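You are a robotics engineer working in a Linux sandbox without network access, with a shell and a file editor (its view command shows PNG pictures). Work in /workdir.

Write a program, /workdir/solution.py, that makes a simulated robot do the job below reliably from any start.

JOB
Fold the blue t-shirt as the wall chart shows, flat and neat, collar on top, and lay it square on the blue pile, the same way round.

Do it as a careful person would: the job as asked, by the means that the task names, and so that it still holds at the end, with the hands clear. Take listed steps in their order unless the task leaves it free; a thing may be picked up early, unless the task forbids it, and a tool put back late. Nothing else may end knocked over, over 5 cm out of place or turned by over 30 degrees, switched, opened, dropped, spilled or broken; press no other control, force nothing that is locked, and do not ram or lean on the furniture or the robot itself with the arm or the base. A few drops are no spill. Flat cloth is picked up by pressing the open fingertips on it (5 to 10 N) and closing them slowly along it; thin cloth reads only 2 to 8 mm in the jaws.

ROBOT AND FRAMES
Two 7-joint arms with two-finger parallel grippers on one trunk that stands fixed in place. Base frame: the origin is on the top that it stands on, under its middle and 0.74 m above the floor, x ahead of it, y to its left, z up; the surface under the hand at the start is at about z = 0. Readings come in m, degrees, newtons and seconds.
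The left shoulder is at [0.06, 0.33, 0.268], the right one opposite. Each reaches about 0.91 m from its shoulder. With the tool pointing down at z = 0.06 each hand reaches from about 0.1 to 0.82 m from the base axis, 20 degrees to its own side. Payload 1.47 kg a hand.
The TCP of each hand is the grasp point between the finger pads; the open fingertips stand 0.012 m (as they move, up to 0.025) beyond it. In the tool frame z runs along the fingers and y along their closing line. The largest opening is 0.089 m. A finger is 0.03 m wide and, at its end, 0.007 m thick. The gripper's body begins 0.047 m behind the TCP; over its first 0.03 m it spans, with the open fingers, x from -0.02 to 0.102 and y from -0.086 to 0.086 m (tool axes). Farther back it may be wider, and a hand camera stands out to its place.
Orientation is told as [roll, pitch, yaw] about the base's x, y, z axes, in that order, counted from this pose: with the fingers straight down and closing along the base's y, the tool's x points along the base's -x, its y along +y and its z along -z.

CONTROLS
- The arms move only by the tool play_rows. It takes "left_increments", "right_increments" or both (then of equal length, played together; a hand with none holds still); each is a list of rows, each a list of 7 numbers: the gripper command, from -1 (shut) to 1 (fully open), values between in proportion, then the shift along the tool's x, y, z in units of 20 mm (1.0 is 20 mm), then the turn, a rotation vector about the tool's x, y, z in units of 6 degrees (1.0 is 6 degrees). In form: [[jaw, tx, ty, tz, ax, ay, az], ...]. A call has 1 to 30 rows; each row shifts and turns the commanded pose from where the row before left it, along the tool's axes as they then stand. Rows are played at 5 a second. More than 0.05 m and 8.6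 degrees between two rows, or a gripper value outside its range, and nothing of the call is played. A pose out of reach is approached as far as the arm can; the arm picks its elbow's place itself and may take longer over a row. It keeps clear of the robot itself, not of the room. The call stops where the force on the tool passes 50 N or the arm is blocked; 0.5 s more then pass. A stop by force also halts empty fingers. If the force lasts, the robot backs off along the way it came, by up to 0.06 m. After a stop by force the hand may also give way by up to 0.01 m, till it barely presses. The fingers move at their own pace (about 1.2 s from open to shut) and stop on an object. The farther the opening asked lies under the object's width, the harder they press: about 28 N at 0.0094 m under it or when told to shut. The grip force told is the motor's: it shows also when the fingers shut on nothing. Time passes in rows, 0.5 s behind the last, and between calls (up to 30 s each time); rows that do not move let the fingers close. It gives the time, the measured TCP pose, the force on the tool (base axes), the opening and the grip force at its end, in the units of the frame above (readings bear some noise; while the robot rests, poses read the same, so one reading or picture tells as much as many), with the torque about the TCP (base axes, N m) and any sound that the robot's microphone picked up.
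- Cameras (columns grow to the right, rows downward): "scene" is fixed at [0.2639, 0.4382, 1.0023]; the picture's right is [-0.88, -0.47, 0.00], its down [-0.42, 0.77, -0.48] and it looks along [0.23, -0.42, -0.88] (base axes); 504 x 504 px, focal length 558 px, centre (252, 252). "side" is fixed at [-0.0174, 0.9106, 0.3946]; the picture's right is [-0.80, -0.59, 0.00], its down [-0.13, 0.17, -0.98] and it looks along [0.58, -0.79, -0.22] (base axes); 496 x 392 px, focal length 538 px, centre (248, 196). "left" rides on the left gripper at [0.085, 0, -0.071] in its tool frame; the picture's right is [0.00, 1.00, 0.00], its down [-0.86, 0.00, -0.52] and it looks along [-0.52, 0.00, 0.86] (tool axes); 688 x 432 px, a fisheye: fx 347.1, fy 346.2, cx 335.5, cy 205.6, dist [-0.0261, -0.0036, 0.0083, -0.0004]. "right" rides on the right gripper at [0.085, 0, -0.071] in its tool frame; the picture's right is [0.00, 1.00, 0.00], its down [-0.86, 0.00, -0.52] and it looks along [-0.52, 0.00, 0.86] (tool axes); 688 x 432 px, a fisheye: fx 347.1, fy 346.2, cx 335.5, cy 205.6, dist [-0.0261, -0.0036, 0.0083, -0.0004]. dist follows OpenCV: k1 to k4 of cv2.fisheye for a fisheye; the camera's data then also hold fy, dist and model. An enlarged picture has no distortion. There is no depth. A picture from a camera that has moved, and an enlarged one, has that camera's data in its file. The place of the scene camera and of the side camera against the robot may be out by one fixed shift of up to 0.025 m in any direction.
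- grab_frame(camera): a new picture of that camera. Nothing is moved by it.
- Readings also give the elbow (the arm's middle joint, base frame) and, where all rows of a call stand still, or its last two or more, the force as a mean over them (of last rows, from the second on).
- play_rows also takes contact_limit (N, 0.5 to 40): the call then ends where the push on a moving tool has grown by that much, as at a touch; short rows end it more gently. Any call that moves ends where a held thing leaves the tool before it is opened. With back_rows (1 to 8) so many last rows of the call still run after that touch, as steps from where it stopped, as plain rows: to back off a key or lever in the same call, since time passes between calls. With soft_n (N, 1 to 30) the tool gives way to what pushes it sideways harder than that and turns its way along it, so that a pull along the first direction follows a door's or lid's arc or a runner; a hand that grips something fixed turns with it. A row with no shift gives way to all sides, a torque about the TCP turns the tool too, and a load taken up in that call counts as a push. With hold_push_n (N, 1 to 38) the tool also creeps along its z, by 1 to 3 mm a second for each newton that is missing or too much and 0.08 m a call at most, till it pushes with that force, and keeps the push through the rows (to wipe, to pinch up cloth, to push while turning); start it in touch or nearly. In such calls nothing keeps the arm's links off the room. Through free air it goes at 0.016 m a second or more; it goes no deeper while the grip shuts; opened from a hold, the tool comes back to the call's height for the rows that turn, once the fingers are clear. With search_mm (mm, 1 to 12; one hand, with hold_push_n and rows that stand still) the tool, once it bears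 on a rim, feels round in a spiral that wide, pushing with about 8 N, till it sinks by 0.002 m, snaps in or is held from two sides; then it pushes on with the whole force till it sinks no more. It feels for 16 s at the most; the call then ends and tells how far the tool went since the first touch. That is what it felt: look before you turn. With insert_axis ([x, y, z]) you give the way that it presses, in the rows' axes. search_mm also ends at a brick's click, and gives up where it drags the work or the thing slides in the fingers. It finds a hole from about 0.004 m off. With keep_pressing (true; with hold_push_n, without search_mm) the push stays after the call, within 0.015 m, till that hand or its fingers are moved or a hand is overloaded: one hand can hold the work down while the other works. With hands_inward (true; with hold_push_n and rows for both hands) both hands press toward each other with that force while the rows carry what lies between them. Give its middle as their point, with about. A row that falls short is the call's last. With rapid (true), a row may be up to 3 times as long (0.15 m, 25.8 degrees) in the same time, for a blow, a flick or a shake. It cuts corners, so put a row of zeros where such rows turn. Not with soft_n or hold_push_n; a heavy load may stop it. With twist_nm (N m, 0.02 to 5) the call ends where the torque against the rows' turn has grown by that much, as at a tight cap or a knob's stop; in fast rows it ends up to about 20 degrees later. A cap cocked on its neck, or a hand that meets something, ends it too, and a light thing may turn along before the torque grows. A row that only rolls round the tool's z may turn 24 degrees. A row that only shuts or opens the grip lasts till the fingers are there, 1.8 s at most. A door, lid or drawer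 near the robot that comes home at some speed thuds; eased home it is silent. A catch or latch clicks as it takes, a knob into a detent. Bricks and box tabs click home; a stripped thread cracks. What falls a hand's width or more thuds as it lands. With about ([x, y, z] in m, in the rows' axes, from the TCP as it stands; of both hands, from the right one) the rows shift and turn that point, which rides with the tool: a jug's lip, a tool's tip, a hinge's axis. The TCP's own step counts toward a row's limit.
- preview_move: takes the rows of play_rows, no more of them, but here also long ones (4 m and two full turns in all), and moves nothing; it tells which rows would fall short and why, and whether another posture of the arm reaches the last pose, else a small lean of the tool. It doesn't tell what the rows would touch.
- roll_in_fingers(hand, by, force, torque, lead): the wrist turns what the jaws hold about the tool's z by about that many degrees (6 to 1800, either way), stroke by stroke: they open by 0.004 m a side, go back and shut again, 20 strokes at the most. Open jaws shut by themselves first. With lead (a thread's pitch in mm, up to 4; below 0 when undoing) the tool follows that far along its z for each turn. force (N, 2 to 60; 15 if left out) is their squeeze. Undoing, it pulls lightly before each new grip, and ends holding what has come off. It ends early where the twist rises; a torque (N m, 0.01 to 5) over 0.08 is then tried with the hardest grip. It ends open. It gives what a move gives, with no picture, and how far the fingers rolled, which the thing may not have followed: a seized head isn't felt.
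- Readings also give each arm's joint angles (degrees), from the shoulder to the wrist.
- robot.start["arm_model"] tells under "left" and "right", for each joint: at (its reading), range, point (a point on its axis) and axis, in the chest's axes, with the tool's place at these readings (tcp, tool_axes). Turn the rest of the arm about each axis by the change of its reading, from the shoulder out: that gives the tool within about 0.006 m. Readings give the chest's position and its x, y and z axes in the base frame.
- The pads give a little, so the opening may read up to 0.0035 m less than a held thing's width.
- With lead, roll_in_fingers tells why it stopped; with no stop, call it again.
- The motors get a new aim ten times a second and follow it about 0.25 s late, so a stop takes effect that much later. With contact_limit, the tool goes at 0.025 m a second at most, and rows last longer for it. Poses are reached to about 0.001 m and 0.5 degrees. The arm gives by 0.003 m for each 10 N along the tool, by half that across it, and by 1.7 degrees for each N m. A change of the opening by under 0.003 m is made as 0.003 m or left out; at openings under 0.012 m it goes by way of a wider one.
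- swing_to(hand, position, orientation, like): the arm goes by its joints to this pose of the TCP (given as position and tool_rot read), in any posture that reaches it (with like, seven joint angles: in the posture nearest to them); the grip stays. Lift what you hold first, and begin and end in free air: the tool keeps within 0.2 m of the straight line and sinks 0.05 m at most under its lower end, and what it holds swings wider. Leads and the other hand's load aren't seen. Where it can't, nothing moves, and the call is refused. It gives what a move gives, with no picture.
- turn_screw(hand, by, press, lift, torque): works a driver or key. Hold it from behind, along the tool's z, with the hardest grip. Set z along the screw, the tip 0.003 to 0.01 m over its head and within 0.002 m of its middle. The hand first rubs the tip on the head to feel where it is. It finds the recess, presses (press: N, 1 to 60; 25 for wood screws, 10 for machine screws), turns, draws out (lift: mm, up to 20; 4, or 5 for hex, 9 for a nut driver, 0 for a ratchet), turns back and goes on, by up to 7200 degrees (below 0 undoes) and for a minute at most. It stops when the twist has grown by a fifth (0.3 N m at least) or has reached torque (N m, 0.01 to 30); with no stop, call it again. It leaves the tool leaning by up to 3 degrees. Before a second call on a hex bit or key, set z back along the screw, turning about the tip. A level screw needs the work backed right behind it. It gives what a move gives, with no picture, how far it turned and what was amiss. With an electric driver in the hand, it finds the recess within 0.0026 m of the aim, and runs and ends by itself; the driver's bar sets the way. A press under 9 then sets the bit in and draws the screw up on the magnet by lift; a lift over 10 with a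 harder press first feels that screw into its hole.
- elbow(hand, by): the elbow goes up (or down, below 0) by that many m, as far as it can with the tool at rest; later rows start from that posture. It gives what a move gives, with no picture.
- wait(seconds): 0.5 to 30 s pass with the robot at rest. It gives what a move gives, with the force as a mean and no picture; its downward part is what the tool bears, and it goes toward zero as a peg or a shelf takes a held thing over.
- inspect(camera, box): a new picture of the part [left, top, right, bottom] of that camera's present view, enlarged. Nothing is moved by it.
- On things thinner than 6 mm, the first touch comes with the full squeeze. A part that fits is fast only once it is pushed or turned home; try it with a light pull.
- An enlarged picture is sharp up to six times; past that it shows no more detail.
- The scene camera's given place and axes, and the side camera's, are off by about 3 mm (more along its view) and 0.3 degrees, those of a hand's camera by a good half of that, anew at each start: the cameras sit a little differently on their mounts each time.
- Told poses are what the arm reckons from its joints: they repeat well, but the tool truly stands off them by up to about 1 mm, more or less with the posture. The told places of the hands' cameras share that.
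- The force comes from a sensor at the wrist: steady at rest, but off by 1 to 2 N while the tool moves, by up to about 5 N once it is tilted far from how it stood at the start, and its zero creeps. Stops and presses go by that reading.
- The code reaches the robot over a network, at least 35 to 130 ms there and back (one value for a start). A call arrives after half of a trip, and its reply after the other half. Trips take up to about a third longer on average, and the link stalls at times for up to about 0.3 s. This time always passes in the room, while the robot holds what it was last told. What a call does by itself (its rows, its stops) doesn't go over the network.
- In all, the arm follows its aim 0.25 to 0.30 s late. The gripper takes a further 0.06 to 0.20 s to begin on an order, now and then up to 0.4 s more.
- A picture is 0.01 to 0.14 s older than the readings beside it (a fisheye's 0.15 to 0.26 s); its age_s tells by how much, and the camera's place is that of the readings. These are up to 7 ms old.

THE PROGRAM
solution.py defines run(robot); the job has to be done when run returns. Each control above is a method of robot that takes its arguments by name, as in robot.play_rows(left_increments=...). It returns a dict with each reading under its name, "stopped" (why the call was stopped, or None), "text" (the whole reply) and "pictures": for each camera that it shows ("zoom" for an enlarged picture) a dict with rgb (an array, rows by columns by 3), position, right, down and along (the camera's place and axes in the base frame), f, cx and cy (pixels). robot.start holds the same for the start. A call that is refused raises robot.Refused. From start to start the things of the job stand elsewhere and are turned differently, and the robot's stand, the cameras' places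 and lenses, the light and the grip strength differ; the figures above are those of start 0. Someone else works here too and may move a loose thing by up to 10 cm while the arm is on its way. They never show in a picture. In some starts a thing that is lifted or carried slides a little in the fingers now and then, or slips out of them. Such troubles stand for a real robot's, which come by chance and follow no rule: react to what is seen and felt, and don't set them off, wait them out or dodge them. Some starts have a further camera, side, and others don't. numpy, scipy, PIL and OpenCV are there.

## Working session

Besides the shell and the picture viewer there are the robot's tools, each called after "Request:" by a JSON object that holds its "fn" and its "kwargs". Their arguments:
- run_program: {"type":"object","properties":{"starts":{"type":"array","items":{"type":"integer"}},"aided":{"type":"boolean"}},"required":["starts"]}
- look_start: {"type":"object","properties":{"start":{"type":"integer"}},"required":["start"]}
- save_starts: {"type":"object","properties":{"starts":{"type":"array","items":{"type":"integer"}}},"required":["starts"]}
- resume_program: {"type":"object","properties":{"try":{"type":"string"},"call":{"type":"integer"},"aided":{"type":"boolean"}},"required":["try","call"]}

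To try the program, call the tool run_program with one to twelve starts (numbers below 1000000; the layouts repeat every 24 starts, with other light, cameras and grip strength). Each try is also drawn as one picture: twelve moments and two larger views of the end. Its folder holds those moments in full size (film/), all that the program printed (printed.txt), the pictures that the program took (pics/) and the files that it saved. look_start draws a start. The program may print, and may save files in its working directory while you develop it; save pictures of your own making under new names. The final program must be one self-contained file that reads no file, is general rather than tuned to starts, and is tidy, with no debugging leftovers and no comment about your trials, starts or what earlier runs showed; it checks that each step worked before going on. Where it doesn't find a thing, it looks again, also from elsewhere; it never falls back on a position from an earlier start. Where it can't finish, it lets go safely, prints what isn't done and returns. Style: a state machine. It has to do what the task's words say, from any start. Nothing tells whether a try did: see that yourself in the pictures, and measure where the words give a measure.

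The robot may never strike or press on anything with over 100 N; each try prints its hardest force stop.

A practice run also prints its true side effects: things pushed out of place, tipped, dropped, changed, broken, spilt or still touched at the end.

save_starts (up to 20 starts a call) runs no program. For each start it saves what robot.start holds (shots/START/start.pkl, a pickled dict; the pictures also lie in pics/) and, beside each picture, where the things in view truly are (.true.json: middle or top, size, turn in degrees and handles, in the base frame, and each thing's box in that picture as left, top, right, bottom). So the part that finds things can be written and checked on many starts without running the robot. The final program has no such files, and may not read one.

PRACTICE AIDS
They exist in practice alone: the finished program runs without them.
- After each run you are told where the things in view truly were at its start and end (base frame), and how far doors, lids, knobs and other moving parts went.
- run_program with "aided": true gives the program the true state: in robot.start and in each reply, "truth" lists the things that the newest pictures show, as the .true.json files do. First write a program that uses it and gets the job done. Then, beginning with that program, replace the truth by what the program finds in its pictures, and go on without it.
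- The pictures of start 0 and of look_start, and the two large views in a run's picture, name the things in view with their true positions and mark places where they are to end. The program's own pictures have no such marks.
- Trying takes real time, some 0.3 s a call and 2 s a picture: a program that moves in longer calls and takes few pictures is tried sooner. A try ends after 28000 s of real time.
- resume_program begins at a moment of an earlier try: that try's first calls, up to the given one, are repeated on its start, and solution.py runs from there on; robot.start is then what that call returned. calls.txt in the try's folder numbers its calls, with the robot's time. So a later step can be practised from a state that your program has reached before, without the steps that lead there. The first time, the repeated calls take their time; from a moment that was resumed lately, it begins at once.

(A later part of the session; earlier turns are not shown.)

```bash
cd /workdir; cat lib/arms.py
```

```text
class Mishap(Exception):
    """A move did not go as it should; the shirt has to be looked at anew. It tells the hands at fault and where they had landed."""


class Unfinished(Exception):
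    """The job cannot be brought to its end."""


class Arms:
    """Both arms. A pose is x, y, z of the shut fingertips, turn (heading of the camera's side), lean toward x, lean toward y."""

    def __init__(self, robot):
        self.robot = robot
        self.now = dict(robot.start)
        self.gap = {hand: OPEN for hand in HANDS}
        self.landings, self.at_fault = {}, []
        self.n = 0  #DEV

    def call(self, name, **arguments):
        reply = getattr(self.robot, name)(**arguments)
        self.now.update(reply)
        self.n += 1  #DEV
        if name not in ("grab_frame", "preview_move"): r = self.now; log(f"#{self.n} [{time.time()-T0:.0f}s t={r['time']:.1f}] {where(name)}", (reply.get('stopped') or '')[:90], *[f"| {h[0]} {self.pose(h)[:3]} {np.round(self.pose(h)[3:6]).astype(int)} F{r[h+'_wrist_force']} w{r[h+'_opening']*1000:.1f}" for h in HANDS], *([np.round(r[h+'_joint angles']).astype(int).tolist() for h in HANDS] if name == 'swing_to' or 'take' in where(name) else []))  #DEV
        return reply

    def picture(self, hand):
        return self.call("grab_frame", camera=hand)["pictures"][hand]

    def axes(self, hand):
        return Rot.from_euler("xyz", self.now[hand + "_tool_rot"], degrees=True).as_matrix() @ np.diag([-1.0, 1.0, -1.0])

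    def pose(self, hand):
        R = self.axes(hand)
        p = self.now[hand + "_position"] + TIP * R[:, 2]
        lean = unit(R[:2, 2]) * np.degrees(np.arctan2(np.hypot(*R[:2, 2]), -R[2, 2]))
        turn = heading(leaned(R[:, 0], -lean))
        rough = bearing_of(hand, p, lean) + SIDE[hand] * self.now[hand + "_joint angles"][6]
        return np.array([*p, rough + wrap(turn - rough), *lean])

    def holds(self, hand, thick=THIN):
        return thick < self.now[hand + "_opening"] < 0.02

    def rows(self, hand, poses, gaps):
        p, R = np.array(self.now[hand + "_position"]), self.axes(hand)
        rows = []
        for q, gap in zip(poses, gaps):
            Q = tool_axes(q[3], q[4:])
            tcp = q[:3] - TIP * Q[:, 2]
            rows.append([float(np.clip(2 * gap / OPEN - 1, -1, 1)), *(R.T @ (tcp - p) / 0.02).tolist(), *(Rot.from_matrix(R.T @ Q).as_rotvec(degrees=True) / 6).tolist()])
            p, R = tcp, Q
        return rows

    def can(self, paths):
        """Whether the arms can go from rest through these poses and lift off again."""
        rows = {hand + "_increments": self.rows(hand, [at_rest(hand, q[0]), q[0] + HOVER, *q, backed(q[-1]) + HOVER / 2], [0.03] * 30) for hand, q in paths.items()}
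        try:
            text = self.call("preview_move", **rows)["text"]
        except self.robot.Refused:
            log("   preview refused", sys.exc_info()[1])  #DEV
            return True
        if "fall short" in text: log("   no:", text[:230].replace("\n", " "))  #DEV
        return "fall short" not in text

    def move(self, ways, gap=None, step=0.045, ease=1, rest=0):
        """Take each hand through its poses, the hands keeping time, and tell whether they arrived.

        ease rounds the way off over so many rows. Where cloth slips from one hand, the move goes on.
        """
        ways = {hand: np.vstack([self.pose(hand), way]) for hand, way in ways.items()}
        legs = np.stack([np.diff(way, axis=0) for way in ways.values()])
        clock = np.r_[0, np.cumsum(np.maximum(length(legs[..., :3]) / step, length(legs[..., 3:]) / 8.0).max(0) + 1e-3)]
        ticks = np.linspace(0, clock[-1], int(np.ceil(clock[-1])) + 1)
        ticks = np.r_[[0] * (ease - 1), ticks[1:], [clock[-1]] * (ease - 1 + rest)]
        paths = {hand: np.stack([np.convolve(np.interp(ticks, clock, v), np.ones(ease) / ease, "valid") for v in way.T], -1) for hand, way in ways.items()}
        if gap is not None:
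            self.gap.update({hand: gap for hand in ways})
        first = slips = 0
        self.at_fault = list(ways)
        while first <= len(ticks) - ease:
            part = {hand: path[first:first + 30] for hand, path in paths.items()}
            try:
                stopped = self.call("play_rows", **{hand + "_increments": self.rows(hand, q, [self.gap[hand]] * 30) for hand, q in part.items()})["stopped"]
            except self.robot.Refused:
                log("   REFUSED", sys.exc_info()[1])  #DEV
                return False
            misses = {hand: length((q - self.pose(hand)) * [1, 1, 1, 0.002, 0.002, 0.002])[:, 0] for hand, q in part.items()}
            miss = np.max(list(misses.values()), 0)
            if miss[-1] > 0.006: log("   short", round(miss[-1], 4), [np.round(self.now[h + "_joint angles"]) for h in ways])  #DEV
            if stopped and "left the tool" in stopped and slips < 2:
                first, slips = first + int(np.argmin(miss)), slips + 1
            elif stopped or miss[-1] > 0.02:
                self.at_fault = [hand for hand in ways if f"({hand} hand)" in (stopped or "")] or [max(ways, key=lambda hand: misses[hand][-1])]
                return False
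            else:
                first += 30
        return True

    def mishap(self, hands):
        return Mishap(*((hand, self.landings[hand]) for hand in hands))

    def must(self, ways, **how):
        if not self.move(ways, **how):
            raise self.mishap(self.at_fault)

    def away(self, hand):
        return np.linalg.norm(self.pose(hand)[:3] - REST[hand]) > 0.01

    def poise(self, hand, turn):
        """Swing an arm to its resting place with the hand at this turn and the elbow up, by way of a higher place if need be."""
        posture = [*EASY_POSTURE, float(SIDE[hand] * (turn - heading(REST[hand] - SHOULDER[hand])))]
        if np.abs(np.subtract(self.now[hand + "_joint angles"], posture)).max() < 25 and not self.away(hand):
            return
        if max(np.abs(self.now[hand + "_joint angles"])[[2, 4]]) > 80: log("POSTURE", hand, self.now[hand + "_joint angles"])  #DEV
        for rise in (0.0, 0.12, 0.24):
            try:
                self.call("swing_to", hand=hand, position=(REST[hand] + [0, 0, TIP + rise]).tolist(), orientation=[0, 0, float(wrap(turn + 180))], like=posture)
            except self.robot.Refused:
                log("   swing refused", sys.exc_info()[1])  #DEV
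                continue
            if rise:
                self.move({hand: [*REST[hand], turn, 0, 0]})
            return

    def rest(self):
        """Bring both hands to their resting poses, open."""
        ways = {hand: at_rest(hand, self.pose(hand)) for hand in filter(self.away, HANDS)}
        if ways and not self.move(ways, gap=OPEN):
            for hand in 2 * list(filter(self.away, HANDS)):
                q = self.pose(hand)
                q[2] = max(q[2], 0.15)
                q[3] -= 0.2 * SIDE[hand] * self.now[hand + "_joint angles"][6]
                self.move({hand: q})
                self.move({hand: at_rest(hand, q)})
        for _ in range(3):
            for hand in HANDS:
                self.poise(hand, 0.0)
            if not any(map(self.away, HANDS)):
                return
        raise Unfinished("an arm cannot get back to its resting pose")

    def take(self, paths, thick=THIN):
        """Land the open fingers at the first pose of each path, press on the cloth, and shut them on the way to the second.

        A hand that then holds less than thick tries again, a little farther in.
        """
        self.landings = {hand: q[0] for hand, q in paths.items()}
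        pinches = {hand: q[:2].copy() for hand, q in paths.items()}
        gap = max(GAP, *(2 * np.linalg.norm(q[1, :2] - q[0, :2]) for q in pinches.values()))
        for q in pinches.values():
            q[0, 2] += abs(np.sin(np.radians(toward(q[0, 3] + 90) @ q[0, 4:]))) * gap / 2
        for hand, q in pinches.items():
            self.poise(hand, at_rest(hand, q[0])[3])
        self.must({hand: [q[0] + HOVER, q[0] + HOVER / 4] for hand, q in pinches.items()}, gap=gap)
        aloft = max(q[1, 2] for q in pinches.values()) > PILE_TOP
        shares = np.r_[np.zeros(16 if aloft else 2), np.linspace(0, 1, 6)]
        for least in (thick, THIN):
            self.must({hand: q[0] for hand, q in pinches.items()}, step=0.012)
            self.call("play_rows", hold_push_n=7.0, **{hand + "_increments": self.rows(hand, self.pose(hand) + shares[:, None] * (q[1] - q[0]), gap * (1 - shares))
                                                       for hand, q in pinches.items()})
            self.gap.update({hand: 0.0 for hand in pinches})
            pinches = {hand: q + [*0.009 * unit(q[1, :2] - q[0, :2]), 0, 0, 0, 0] for hand, q in pinches.items() if not self.holds(hand, least)}
            if not pinches:
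                return
            log("MISSED", *pinches)  #DEV
            self.must({hand: [self.pose(hand) + HOVER / 4, q[0] + HOVER / 4] for hand, q in pinches.items()}, gap=gap, step=0.012)
        raise self.mishap(pinches)

    def let_go(self, hands, way=UPRIGHT, wipe=0.0, gap=0.024):
        """Open the fingers, wipe the edge that they held flat along way, and lift them off. Tells whether all still held cloth."""
        held = all(map(self.holds, hands))
        self.move({hand: self.pose(hand) + [*way * min(wipe, gap / 2), 0, 0, 0, 0] for hand in hands}, gap=gap)
        wiped = {hand: self.pose(hand) + [*way * max(wipe - gap / 2, 0), 0.15 * wipe, 0, 0, 0] for hand in hands}
        if not self.move({hand: [q, backed(q), backed(q) + HOVER / 2] for hand, q in wiped.items()}, step=0.03):
            for hand, q in wiped.items():
                self.move({hand: backed(q) + HOVER / 2}, step=0.03)
        if not held: log("LOST")  #DEV
        return held

    def carry(self, paths, stages=slice(2, None), **how):
        """Take the cloth through these stages of the paths; where that fails, bring it back to where it was taken."""
        if not self.move({hand: q[stages] for hand, q in paths.items()}, **how):
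            mishap = self.mishap(self.at_fault)
            self.move({hand: q[1] + HOVER / 3 for hand, q in paths.items()}, ease=2, step=0.03)
            raise mishap
```

```bash
cd /workdir; cat lib/job4.py
```

```text
MOST_STEPS = 45
EYE_HEIGHT = 0.56
VANTAGES = (("left", (0.34, 0.18)), ("right", (0.34, -0.18)), ("left", (0.45, 0.35)), ("right", (0.5, -0.05)))
CLOTH_HEIGHTS = (0.01, 0.006, 0.006, 0.003)
CREASES = np.array([0.089, 0.087])
SPANS = {"hem": (0.265, 0.283), "top": (0.4, 0.4), "side": (0.28, 0.28)}


class Job:
    """A state machine: each state is a method that does one step and returns the next state."""

    def __init__(self, robot):
        self.arms = Arms(robot)
        self.room = self.table = self.pile = None
        self.expected = None
        self.released = []
        self.done = [None, None]
        self.scores = []
        self.berthed = False
        self.misfits = []
        self.ruled_out = set()
        self.folds = ALL_FOLDS

    # Looking

    def pictures(self, hand, over):
        """Two pictures, ahead and down, from one point high above the table, and that point."""
        eye = np.array([*over, EYE_HEIGHT])
        if self.room is not None:
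            near = length(GRID - SHOULDER[hand][:2])[..., 0] < 0.46
            spots = GRID[near & (self.room.from_tall > 0.13) & (GRID[..., 0] > 0.28) & (SIDE[hand] * GRID[..., 1] > 0.03)]
            if len(spots):
                eye[:2] = spots[np.argmin(length(spots - eye[:2]))]
        self.arms.rest()
        pictures = []
        for lean in (36, 8):
            self.arms.move({hand: [*(eye - tool_axes(0, (lean, 0)) @ CAMERA_ON_HAND), 0, lean, 0]}, rest=1)
            pictures.append(self.arms.picture(hand))
        self.arms.rest()
        return pictures, np.array(pictures[-1]["position"])

    def follow_pile(self, pictures):
        self.pile = find_pile(View(pictures, PILE_TOP - 0.002), self.pile)
        if np.linalg.norm(self.pile[:2] - self.table.pile[:2]) > 0.025:
            log("PILE MOVED", self.table.pile, self.pile)  #DEV
            self.table = Table(self.room, self.pile)

    def look(self, over):
        """Find the pile and the shirt, from above the place over or else from elsewhere."""
        for hand, spot in (("left", over), *VANTAGES[1:]):
            pictures, eye = self.pictures(hand, spot)
            if self.done[-1] != "pile":
                self.follow_pile(pictures)
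            self.view, self.hidden = View(pictures, CLOTH_HEIGHTS[len(self.folds)]), shadow_of(self.pile, eye)
            found = pieces(ndimage.binary_opening(self.view.cloth & ~self.hidden & (self.room.from_tall > -0.03)))
            if found and area(found[0]) > 0.004:
                break
        else:
            found = [filled(placed(rectangle(FOLDED - 0.04), self.pile))]
        self.shirt = Outline(found[0])
        self.ruled_out.clear()
        self.note()  #DEV

    def note(self):  #DEV
        T = [t for t in self.arms.now.get('truth', []) if t['name'] == 'blue t-shirt']  #DEV
        log("LOOK", self.arms.n, "pile", self.pile, "area", round(self.shirt.area, 4), *([T[0]['own_corners'], T[0]['neck'], T[0]['lies_open'], T[0]['top_z']] if T else []))  #DEV

    def tip(self, pose, way, low=-1.0, high=1.0):
        """The point of the rim that stands out farthest this way in the frame pose, among those with x from low to high."""
        rim = local(self.shirt.pts, pose)
        return rim[np.argmax(rim @ unit(way) - ((rim[:, 0] < low) | (rim[:, 0] > high)))]

    def edge(self, pose, point, way):
        """Where the cloth ends on the line through point along way, in the frame pose."""
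        off = local(self.shirt.pts, pose) - point
        return point + np.multiply(way, (off @ way)[np.argmax(off @ way - 10 * np.maximum(np.abs(off @ turned(way, 90)) - 0.004, 0))])

    def flank(self, pose, side, low, high):
        """How far the cloth reaches to one side, at every centimetre from low to high."""
        return np.array([side * self.edge(pose, (u, 0), (0, side))[1] for u in np.arange(low, high, 0.01)])

    def inward(self, point):
        return unit(GRID[self.shirt.mask & (length(GRID - point)[..., 0] < 0.035)].mean(0) - point)

    def box(self, turn):
        """The cloth's upright box, headed about as turn: the pose of the middle of its near end, and its length and width."""
        turn += (cv2.minAreaRect(self.shirt.pts.astype(np.float32))[2] - turn + 45) % 90 - 45
        low, high = np.percentile(local(self.shirt.pts, [0, 0, turn]), [1, 99], axis=0)
        pose = np.array([*turned([low[0], 0], turn), turn])
        left, right = (np.median(self.flank(pose, side, 0.02, max(high[0] - low[0] - 0.05, 0.03))) for side in (1, -1))
        return np.array([*placed((0, (left - right) / 2), pose), turn]), np.array([high[0] - low[0], left + right])

    def on_pile(self, point):
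        return bool(np.all(np.abs(local(point, self.pile)) < FOLDED / 2))

    # Choosing and doing

    def choose(self, options, least=-0.5):
        """The best of the options (score, paths, ...) that the arms can carry out, or None."""
        for option in sorted(options, key=lambda option: -option[0])[:16]:
            if option[0] > least and self.arms.can(option[1]):
                return option
        return None

    def choose_way(self, ways):
        option = self.choose([(spare, paths) for paths, spare in ways], -0.008)
        log("   way", np.round(most(ways), 3), option and (np.round(option[0], 3), *[np.round(q[[0, -1], 3:]).tolist() for q in option[1].values()]))  #DEV
        return option and option[1]

    def step(self, name):
        if len(self.done) > MOST_STEPS:
            raise Unfinished("the shirt does not lie neatly folded on the pile after many attempts")
        self.done.append(name)
        self.berthed = False

    def instead_of(self, state, other):
        """The state to go on with when no way was found for a state: the other one or, if that has none either, starting afresh."""
        self.ruled_out.add(state)
        return self.string_out if other in self.ruled_out else other

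    def transfer(self, paths, legs, way, wipe, gap=0.024, thick=THIN):
        """Take the cloth, carry it through the legs (stages, ease, step) of the paths and let go; tells whether it stayed in the hands."""
        self.arms.take(paths, thick)
        for stages, ease, step in legs:
            self.arms.carry(paths, stages, ease=ease, step=step)
        del self.room.barred[:1]
        self.released = [q[-1, :2] for q in paths.values()]
        while wipe > 0 and not room_to_leave(self.room, {hand: q[-1] + [*way * wipe, 0, 0, 0, 0] for hand, q in paths.items()}):
            wipe = max(wipe - 0.007, 0)
        return self.arms.let_go(paths, way, wipe, gap)

    def lay(self, paths, frame):
        self.folds = ALL_FOLDS
        self.transfer(paths, [(slice(2, 4), 5, 0.045), (slice(4, None), 3, 0.04)], -toward(frame[2]), 0.02 * (len(paths) - 1))
        self.look(placed((0.2, 0), frame))

    def check(self):
        """The state that tests the shirt, by the folds made so far."""
        return self.judge if self.folds == ALL_FOLDS else self.check_folds if self.folds else self.check_packet

    def prospect(self, folds):
        return self.table.prospect(self.pose[None], folds)[0]

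    # States: finding the shirt and getting it flat

    def survey(self):
        """Map the table with both hand cameras and find the pile and the shirt."""
        views = []
        for count, (hand, spot) in enumerate(VANTAGES):
            pictures, _ = self.pictures(hand, spot)
            views.append(View(pictures))
            self.room = Room(views)
            self.pile = find_pile(View(pictures, PILE_TOP - 0.002), self.pile)
            if count and self.pile is not None:
                break
        else:
            raise Unfinished("no blue pile was found, so the shirt was left as it lay")
        self.table = Table(self.room, self.pile)
        self.look(VANTAGES[0][1])
        return self.judge

    def judge(self):
        """Tell from the outline how the shirt lies, and what it needs next."""
        self.folds = ALL_FOLDS
        fits = self.shirt.find(SHIRT) if self.shirt.area > 0.065 else []
        score, self.pose = fits[0] if fits else (0.0, None)
        self.scores.append(score)
        if score < 0.245:
            span = length(self.shirt.pts[::4, None] - self.shirt.pts[::4]).max()
            log("JUDGE unknown", fits[:1], round(span, 3))  #DEV
            strung = [name == "string" for name in self.done[:-6:-1] + [None]].index(False)
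            return self.spread if span > (np.inf, 0.465, 0.465, 0.42, 0.3, 0)[strung] else self.string_out
        ink = local(GRID[self.shirt.mask & (self.view.gold | self.view.red)], self.pose)
        on_chest = np.all(np.abs(ink - WORD - [0.015, 0]) < [0.055, 0.06], 1).sum()
        self.face_up = bool(on_chest > 40 and on_chest > 0.7 * len(ink))
        self.sure = len(ink) > 40 or score > 0.68
        if not self.sure and self.expected is not None and abs(wrap(self.expected[0][2] - self.pose[2])) < 45:
            self.face_up, self.sure = self.expected[1], True
        self.hems = {side: self.tip(self.pose, (-1, side)) for side in (1, -1)}
        self.sleeves = {side: self.tip(self.pose, (0.2, side), low=0.22) for side in (1, -1)}
        self.hem_miss = {side: np.linalg.norm(self.hems[side] - HEM * [1, side]) for side in (1, -1)}
        match, (u, v) = self.shirt.match(SHIRT, self.pose, 0.012), SHIRT.pts.T
        match = np.maximum(match, 0.8 * (u < 0.4) * grown(self.hidden | ~self.view.seen, 0.004)[cell(placed(SHIRT.pts, self.pose))])
        parts = [match[part].mean() for part in (u < 0.004, (u < 0.23) & (v > 0.15), (u < 0.23) & (v < -0.15), u > 0.405)]
        reach = min(abs(self.sleeves[side][1]) for side in (1, -1))
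        self.hem_clear = min(parts[:3]) > 0.85 and max(self.hem_miss.values()) < 0.016
        ease = np.clip((len(self.misfits) - 1) // 2, 0, 3)
        log("JUDGE", round(score, 2), self.pose, "up" if self.face_up else "down", self.sure, len(ink), "parts", np.round(parts, 2), "hems", *self.hems.values(), "sleeves", *self.sleeves.values())  #DEV
        flat = min(parts[:3]) > 0.7 - 0.08 * ease and parts[3] > 0.7 and max(self.hem_miss.values()) < 0.035 + 0.004 * ease and reach > 0.175 - 0.007 * ease
        if self.berthed and not flat:
            self.misfits.append((self.done[-1], self.pose))
        if flat and not self.face_up:
            shortfall = self.table.berths[ALL_FOLDS][1][0] - self.prospect(ALL_FOLDS)
            log("   shortfall", round(shortfall, 3))  #DEV
            if shortfall < 0.025 + 0.04 * ease or self.berthed or self.done[-1] == "draw":
                return self.fold_side
        return self.relay

    def string_out(self):
        """Lift the shirt by one tip and lay it out in a line, so that another tip comes to lie at the far end."""
        rim, mask = self.shirt.pts, self.shirt.mask
        sharp = 1 - ndimage.gaussian_filter(mask.astype(np.float32), 0.014 / CELL)[cell(rim)]
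        sharp += 0.6 * length(rim - self.shirt.middle)[:, 0] - 0.3 * (distance_to(self.hidden)[cell(rim)] < 0.04) - 0.3 * (self.room.from_tall[cell(rim)] < 0.07)
        if self.released:
            sharp += 4 * np.min([length(rim - point)[:, 0] for point in self.released], 0)
        self.step("string")
        self.scores = []
        stages = lay_stages(0.5, 0.01)
        shape = [(0, -0.03), (0.25, -0.08), (0.5, -0.05), (0.5, 0.05), (0.25, 0.08), (0, 0.03)]
        spots = {hand: self.table.spots(shape, -SIDE[hand] * np.arange(30, 151, 10.0), [(hand, stages[0, :2], 0.7), (hand, (0, 0), 0.74)]) for hand in HANDS}
        for _ in range(8):
            tip = rim[np.argmax(sharp)]
            inward = self.inward(tip)
            point = tip + 0.02 * inward
            pinch = pinch_at(point, (0, 0), PILE_TOP + 0.04) if self.on_pile(point) else pinch_at(point, inward, 0.005)
            first = np.array([*pinch, [*self.shirt.middle, 0.28]])
            options = []
            for hand, (frames, fit) in spots.items():
                p = np.concatenate([np.broadcast_to(first, (len(frames), 3, 3)), in_frames(frames, stages)], 1)
                bearing = bearing_of(hand, p, np.zeros(p.shape[:-1] + (2,)))
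                turn = heading(inward) + 90 + (bearing - bearing[:, 1:2]) * (np.arange(6) > 1)
                again = graspable(self.room, np.c_[frames[:, :2] + 0.24 * toward(frames[:, 2]), frames[:, 2] + 90], (0, SIDE[hand] * 0.23), 0.0)
                for paths, spare in lone_paths(self.room, hand, p, turn, sides=ANY_SIDE):
                    score = overall(spare, fit, again) - 3e-5 * np.abs(np.abs(frames[:, 2]) - 90) + 0.002 * SIDE[hand]
                    options += [(score[k], {hand: paths[hand][k]}, frames[k]) for k in np.argsort(-score)[[0, len(score) // 8]]]
            if option := self.choose(options):
                break
            sharp[length(rim - tip)[:, 0] < 0.05] -= 10
        else:
            raise Unfinished("no hand can reach the shirt")
        _, paths, frame = option
        log("STRING", *paths, tip, frame, round(option[0], 3))  #DEV
        self.expected = None
        self.lay(paths, frame)
        return self.judge

    def can_take(self, ends, inward, sides):
        left, right = (np.array(pinch_at(end, way)) for end, way in zip(ends, inward))
        return most(pair_paths(self.room, left, right, np.full(2, line_of(heading(ends[0] - ends[1]))), sides=sides)) > 0.003

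    def lay_spots(self, shape, half, side):
        """Frames in which cloth of this shape can be laid from two points 2 * half apart, and its room in them."""
        ends = ((lay_stages(shape[:, 0].max())[0, 0], 0.8), (0, 0.82))
        reached = [(hand, (x, side * SIDE[hand] * half), far) for hand in HANDS for x, far in ends]
        return self.table.spots(shape * [1, side], np.arange(0, 201, 10.0) - 90 * side, reached, keep=8)

    def lay_options(self, ends, inward, hang, side, frames, *wishes, span=0.0, sides=ANY_SIDE):
        """Ways to lift the cloth by two ends and draw it down flat in one of the frames, the left hand on this side of its x.

        The hands move at least span apart. They may be turned by any of the sides, but best shut across the line between them.
        """
        width, middle, line = np.linalg.norm(ends[0] - ends[1]), ends.mean(0), line_of(heading(ends[0] - ends[1]))
        shares = np.array([0, 0, 0.3, 1, 1, 1])
        first = [[*middle, 0.003], [*middle, 0.003], [*(middle + 0.7 * (self.shirt.middle - middle)), 0.6 * hang]]
        middles = np.concatenate([np.broadcast_to(first, (len(frames), 3, 3)), in_frames(frames, lay_stages(hang))], 1)
        lines = line + (line_of(frames[:, 2:] + 90 * side) - line) * shares
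        out = np.dstack([toward(lines) * (width + max(span - width, 0) * shares[:, None]) / 2, 0 * lines])
        left, right = middles + out, middles - out
        for p, way in zip((left, right), inward):
            p[:, 0, :2] -= way * GAP / 2
        tail = cell(in_frames(frames, [(hang + 0.05, y, 0) for y in np.linspace(-0.15, 0.15, 5)]))
        tolls = 3e-5 * np.abs(lines[:, -1] - 90) - 0.3 * np.minimum(self.room.free[tail], 0).mean(-1)
        options = []
        for paths, spare in pair_paths(self.room, left, right, lines, sides=sides):
            score = overall(spare, self.room.from_loose[tail].min(-1) + 0.01, *wishes) - tolls
            score -= (0.02 if sides == HEM_SIDES else 0.003) * sum(np.abs(np.sin(np.radians(q[:, 1, 3] - line))) for q in paths.values())
            options += [(score[k], {hand: q[k] for hand, q in paths.items()}, frames[k]) for k in np.argsort(-score)[[0, len(score) // 16]]]
        return sorted(options, key=lambda option: -option[0])[:5]

    def spread(self):
        """Lift the shirt by the two ends of the line that it lies in, and lay it down spread."""
        rim = self.shirt.pts[::2]
        tips = rim[list(np.unravel_index(np.argmax(length(rim[:, None] - rim)), (len(rim), len(rim))))]
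        inward = np.array([self.inward(tip) for tip in tips])
        ends = tips + 0.02 * inward
        half = np.linalg.norm(tips[0] - tips[1]) / 2
        shape = np.array([(-0.02, -half), (0.31, -0.14), (0.31, 0.14), (-0.02, half)])
        options = [option for order in ([0, 1], [1, 0]) if self.can_take(ends[order], inward[order], ANY_SIDE) for side in (1, -1)
                   for option in self.lay_options(ends[order], inward[order], 0.31, side, *self.lay_spots(shape, half, side))]
        if not (option := self.choose(options)):
            return self.string_out
        score, paths, frame = option
        log("RELAY spread", *ends, frame, round(score, 3))  #DEV
        self.step("spread")
        self.expected = None
        self.lay(paths, frame)
        return self.judge

    def grips(self):
        """The pairs of tips that the shirt could be lifted by, the best first, each with a cost: how little it promises."""
        score = self.scores[-1]
        sleeve_miss = {side: np.linalg.norm(self.sleeves[side] - SLEEVE * [1, side]) for side in (1, -1)}
        hem_span = np.linalg.norm(self.hems[1] - self.hems[-1])
        pairs = [(-0.015 + 1.5 * sum(self.hem_miss.values()) + 0.1 * (not 0.28 < hem_span < 0.34) + 0.05 * (score < 0.5 and not self.hem_clear), "hem", self.hems[1], self.hems[-1]),
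                 (0.5 * sum(sleeve_miss.values()) + (0.06 if score > 0.62 else -0.03), "top", self.sleeves[1], self.sleeves[-1])]
        pairs += [(self.hem_miss[side] + 0.5 * sleeve_miss[side], "side", self.hems[side], self.sleeves[side]) for side in (1, -1)]
        grips = []
        for cost, name, *tips in pairs:
            tips = placed(tips, self.pose)
            again = all(any(np.linalg.norm(tip - point) < 0.06 for point in self.released) for tip in tips)
            if np.linalg.norm(tips[0] - tips[1]) > 0.18:
                grips.append((cost + 0.12 * (again and score < 0.8 and not (name == "hem" and self.hem_clear)) + 0.025 * self.done[-4:].count(name), name, tips))
        return sorted(grips, key=lambda grip: grip[0])

    def relay_options(self, name, ends, inward, sides):
        """Ways to lay the shirt down again from these two ends: anywhere or, if it comes to lie face down, in a berth."""
        hold = Hold(*local(ends, self.pose))
        shape = np.maximum(hold(shape_with(ALL_FOLDS) if name == "hem" else WHOLE), [-0.02, -1])
        berths, worth = (best[:160] for best in self.table.berths[ALL_FOLDS])
        worth = worth - worth[0] + 0.03 - 0.015 * sum(np.abs(wrap(berths[:, 2] - pose[2])) < 25 for grip, pose in self.misfits if grip == name)
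        width = np.linalg.norm(ends[0] - ends[1])
        span = max(width, np.clip(width + 0.006, *SPANS[name]))
        for side in (1, -1):
            face_up = self.face_up != (hold.sense * side < 0)
            frames, fit = self.lay_spots(shape, span / 2, side)
            corner = (0.017, (BODY - 0.017) * (1 if face_up else -1))
            plans = [(False, frames, fit, np.maximum(graspable(self.room, hold.laid(frames, side), corner, BODY), -0.08))]
            if name != "top" and not face_up:
                plans.append((True, hold.frames(berths, side), worth, worth))
            for final, *plan in plans:
                found = self.lay_options(ends, inward, shape[:, 0].max(), side, *plan, span=span, sides=sides)
                log("   option", name, side, final, round(found[0][0], 3), found[0][2])  #DEV
                for score, paths, frame in found:
                    yield score - 0.06 * (name != "top" and not final), paths, frame, name, final, (hold.laid(frame, side), face_up)

    def relay(self):
        """Lift the shirt by the best pair of corners and lay it again, flatter, and at last face down in a berth."""
        scores = self.scores
        if len(scores) > 13 or len(scores) > 2 and not self.hem_clear and max(scores[-2:]) < min(max(scores[:-2]) + 0.05, 0.5):
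            return self.string_out
        options = []
        for cost, name, tips in self.grips():
            if options and 0.04 - cost < max(option[0] for option in options) - 0.02:
                break
            log("   grip", name, round(cost, 3))  #DEV
            inward = np.array([self.inward(tip) for tip in tips])
            ends, sides = tips + 0.024 * inward, HEM_SIDES if name == "hem" else ANY_SIDE
            for order in ([0, 1], [1, 0]):
                if self.can_take(ends[order], inward[order], sides):
                    options += [(score - cost, *rest) for score, *rest in self.relay_options(name, ends[order], inward[order], sides)]
        if not (option := self.choose(options, -0.6)):
            return self.instead_of(self.relay, self.draw) if scores[-1] > 0.5 else self.string_out
        score, paths, frame, name, final, expected = option
        log("RELAY", name + "*" * final, paths["left"][1, :2], paths["right"][1, :2], frame, round(score, 3), "expect", expected, "turns", *[np.round(q[[0, -1], 3:]).tolist() for q in paths.values()])  #DEV
        self.step(name)
        self.berthed = final
        self.expected = expected if self.sure else None
        self.lay(paths, frame)
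        return self.judge

    # States: folding

    def side_options(self, side):
        """Ways to take one side by hem and sleeve and to lay it over, so that the shirt gets the pile's width."""
        hem = self.tip(self.pose, (-0.5, side), high=0.06) * [1, side] + [0.017, -SIDE_BITE]
        sleeve = self.tip(self.pose, (0, side), 0.27, 0.35) * [1, side] - [0, SIDE_BITE + 0.004]
        creases, tops = CREASES, (0.016, 0.018)
        if -side not in self.folds:
            made = [np.median(self.flank(self.pose, -side, low, low + 0.1)) for low in (0.02, 0.26)]
            creases, tops = CREASES + np.clip(0.6 * (CREASES - [0, 0.003] - made), -0.006, 0.006), (0.016, 0.025)
        slack = [0.003, 0.005 if sleeve[1] > 0.19 else -0.004]
        for v in np.arange(sleeve[1], min(sleeve[1], 0.165) - 0.001, -0.01):
            ways = side_fold(self.room, self.pose, side, (hem, (sleeve[0], v)), 2 * creases - [BODY - SIDE_BITE, v] + slack, tops)
            if most(ways) > 0.005:
                break
        onward = self.prospect(without(self.folds, side))
        log("   side", side, hem, sleeve, round(v, 3), creases, np.round([most(ways), onward], 3))  #DEV
        return [(0.55 * min(spare, 0.022) + 0.05 * spare + onward, paths, side) for paths, spare in ways if spare > -0.005]

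    def fold_side(self):
        """Fold one side in with its sleeve."""
        option = self.choose([option for side in without(self.folds, HEM_FOLD) for option in self.side_options(side)], -np.inf)
        if not option:
            return self.draw
        _, paths, side = option
        log("FOLD side", side, round(option[0], 3), *[np.round(q[[0, -1], 3:]).tolist() for q in paths.values()])  #DEV
        self.step("fold")
        self.transfer(paths, [(slice(2, None), 2, 0.03)], toward(self.pose[2] - 90 * side), 0.025, gap=0.028)
        self.folds, self.scores = without(self.folds, side), []
        self.look(middle_of(self.pose))
        return self.check_folds

    def check_folds(self):
        """Find the partly folded shirt near its last pose; go on with it if the sides folded so far lie straight along their creases."""
        self.released, self.expected = [], None
        was = self.pose  #DEV
        open_sides = without(self.folds, HEM_FOLD)
        pattern = Pattern(shape_with(self.folds)[1:])
        fits = [self.shirt.settle(pattern, self.pose + [dx, dy, 0]) for dx in (-0.02, 0, 0.02) for dy in (-0.02, 0, 0.02)]
        self.pose = max(fits, key=lambda fit: self.shirt.score(pattern, fit))
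        if open_sides:
            self.pose = self.shirt.settle(pattern, self.pose, open_sides[0] * pattern.pts[:, 1] > 0.01 - CREASE)
        flanks = [self.flank(self.pose, side, 0.02, 0.385) for side in (1, -1) if side not in self.folds]
        size = self.box(self.pose[2])[1]
        log("CHECK", self.folds, self.pose, "moved", local(self.pose[:2], was), size, round(float(self.shirt.score(pattern, self.pose)), 2), *[np.round(f[::4] * 1000).astype(int) for f in flanks])  #DEV
        if np.abs(np.percentile(flanks, [15, 100], axis=1) - CREASE).max() > 0.024 or size[0] < LENGTH - 0.04 or not open_sides and abs(size[1] - 2 * CREASE) > 0.018:
            return self.judge
        return self.fold_side if open_sides else self.fold_hem

    def draw(self):
        """Slide the shirt, by its leading edge, to where the next step can be made."""
        give_up = self.instead_of(self.draw, self.relay if self.folds == ALL_FOLDS else self.string_out)
        if self.done[-5:] == ["draw"] * 5:
            return give_up
        shape, options = shape_with(self.folds), []
        for (way, points), worth in zip(leading_edges(self.folds), self.table.draws(self.pose[None], self.folds, 0.01)[:, 0]):
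            best = np.argsort(-worth)[:40]
            targets = self.table.berths[self.folds][0][best]
            halfway = self.pose + np.c_[targets[:, :2] - self.pose[:2], wrap(targets[:, 2] - self.pose[2])] / 2
            worth = worth[best] + np.minimum(self.table.fit(shape, halfway) + 0.01, 0)
            grips = [self.edge(self.pose, point, way) - np.multiply(way, HEM_BITE) for point in points]
            for paths, spare in draw_ways(self.room, self.pose, targets, grips, way):
                score = worth + 0.2 * np.minimum(spare, 0.02) - (spare < 0)
                options += [(score[k], {hand: q[k] for hand, q in paths.items()}, targets[k], way) for k in np.argsort(-score)[[0, 5]]]
        if not (option := self.choose(options)):
            return give_up
        score, paths, target, way = option
        log("DRAW", way, self.pose, target, round(score, 3))  #DEV
        self.step("draw")
        self.transfer(paths, [(slice(2, None), 2, 0.025)], turned(way, target[2]), 0.022)
        self.pose, self.expected = target, (target, self.face_up)
        self.look(placed(shape.mean(0), target))
        return self.check()

    def fold_hem(self):
        """Fold the hem up to the collar."""
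        pose, size = self.box(self.pose[2])
        starts = [self.edge(pose, (0, side * (np.median(self.flank(pose, side, 0.015, 0.06)) - HEM_INSET)), (-1, 0)) + [HEM_BITE, 0] for side in (1, -1)]
        across = np.subtract(*(np.median(self.flank(pose, side, size[0] - 0.12, size[0] - 0.05)) for side in (1, -1))) / 2
        end = np.clip(2 * size[0] - LENGTH, size[0] - 0.012, size[0] + 0.003)
        if not (paths := self.choose_way(hem_fold(self.room, pose, starts, (end, across)))):
            return self.draw
        log("FOLD hem", size, *starts, round(end, 3), round(across, 3))  #DEV
        self.step("fold")
        self.transfer(paths, [(slice(2, None), 2, 0.035)], toward(pose[2]), 0.025, gap=0.02)
        self.pose, self.folds = pose, ()
        self.look(placed((FOLD_AT + PACKET[0] / 2, 0), pose))
        return self.check_packet

    def check_packet(self):
        """Find the folded shirt; go on with it if it is square and of the right size."""
        self.released, self.expected = [], None
        fold, self.size = self.box(self.pose[2])
        out = np.max(np.abs(local(self.shirt.pts, fold) - [self.size[0] / 2, 0]) - self.size / 2)
        fill = self.shirt.area / self.size.prod()
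        log("PACKET", fold, "at", local(fold[:2], self.pose), self.size, "out", round(out, 3), "fill", round(fill, 3))  #DEV
        self.pose = np.array([*placed((-FOLD_AT, 0), fold), fold[2]])
        if np.abs(self.size - PACKET).max() > 0.02 or out > 0.014 or fill < 0.88 or self.on_pile(self.shirt.middle):
            return self.judge
        return self.onto_pile

    def onto_pile(self):
        """Turn the folded shirt over onto the pile."""
        self.follow_pile(self.pictures("right", self.pile[:2])[0])
        starts = [self.edge(self.pose, (FOLD_AT, side * (self.size[1] / 2 - PACKET_INSET)), (-1, 0)) + [PACKET_BITE, 0] for side in (1, -1)]
        if not (paths := self.choose_way(turn_over(self.room, self.pose, self.pile, self.size, starts))):
            return self.draw
        log("TURN", self.pose, self.pile)  #DEV
        self.step("pile")
        if self.transfer(paths, [(slice(2, None), 4, 0.048)], -toward(self.pile[2]), 0.008, gap=0.022, thick=0.005):
            return self.check_pile
        self.look(self.shirt.middle)
        return self.check_packet

    def check_pile(self):
        """Measure how the shirt lies on the pile; if it is off, take it down to fold it anew."""
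        view = View(self.pictures("right", self.pile[:2])[0], PILE_TOP + 0.016)
        offs = [np.r_[local(pose[:2], self.pile) - PRINT_ON_PILE, wrap(pose[2] - self.pile[2])] for pose in prints(view)]
        rim = local(Outline(pieces(view.cloth & (length(GRID - self.pile[:2])[..., 0] < 0.25))[0]).pts, self.pile)
        log("END", [t for t in self.arms.now.get('truth', []) if 't-shirt' in t['name']])  #DEV
        log("ONPILE", offs, rim.min(0), rim.max(0))  #DEV
        if any(np.all(np.abs(off) < [0.026, 0.025, 10]) for off in offs) and np.max(np.abs(rim) - FOLDED / 2) < 0.023:
            return None
        self.look(self.pile[:2])
        return self.string_out

    def recover(self, faults):
        """Let go of whatever is held and look anew; the next step keeps clear of the grips that went wrong."""
        self.arms.let_go([hand for hand in HANDS if self.arms.gap[hand] < OPEN] or HANDS)
        self.room.barred += faults
        self.released = []
        self.look(self.shirt.middle)
        self.step("recover")
        return self.check()


def run(robot):
    job = Job(robot)
    state = job.survey
    try:
        while state:
            try:
                state = state()
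            except Mishap as mishap:
                log("MISHAP", mishap)  #DEV
                state = job.recover(mishap.args)
    except Unfinished as reason:
        print("Not done:", reason)
        log("UNFINISHED", reason)  #DEV
    except Exception: import traceback; log(traceback.format_exc()); raise  #DEV
```

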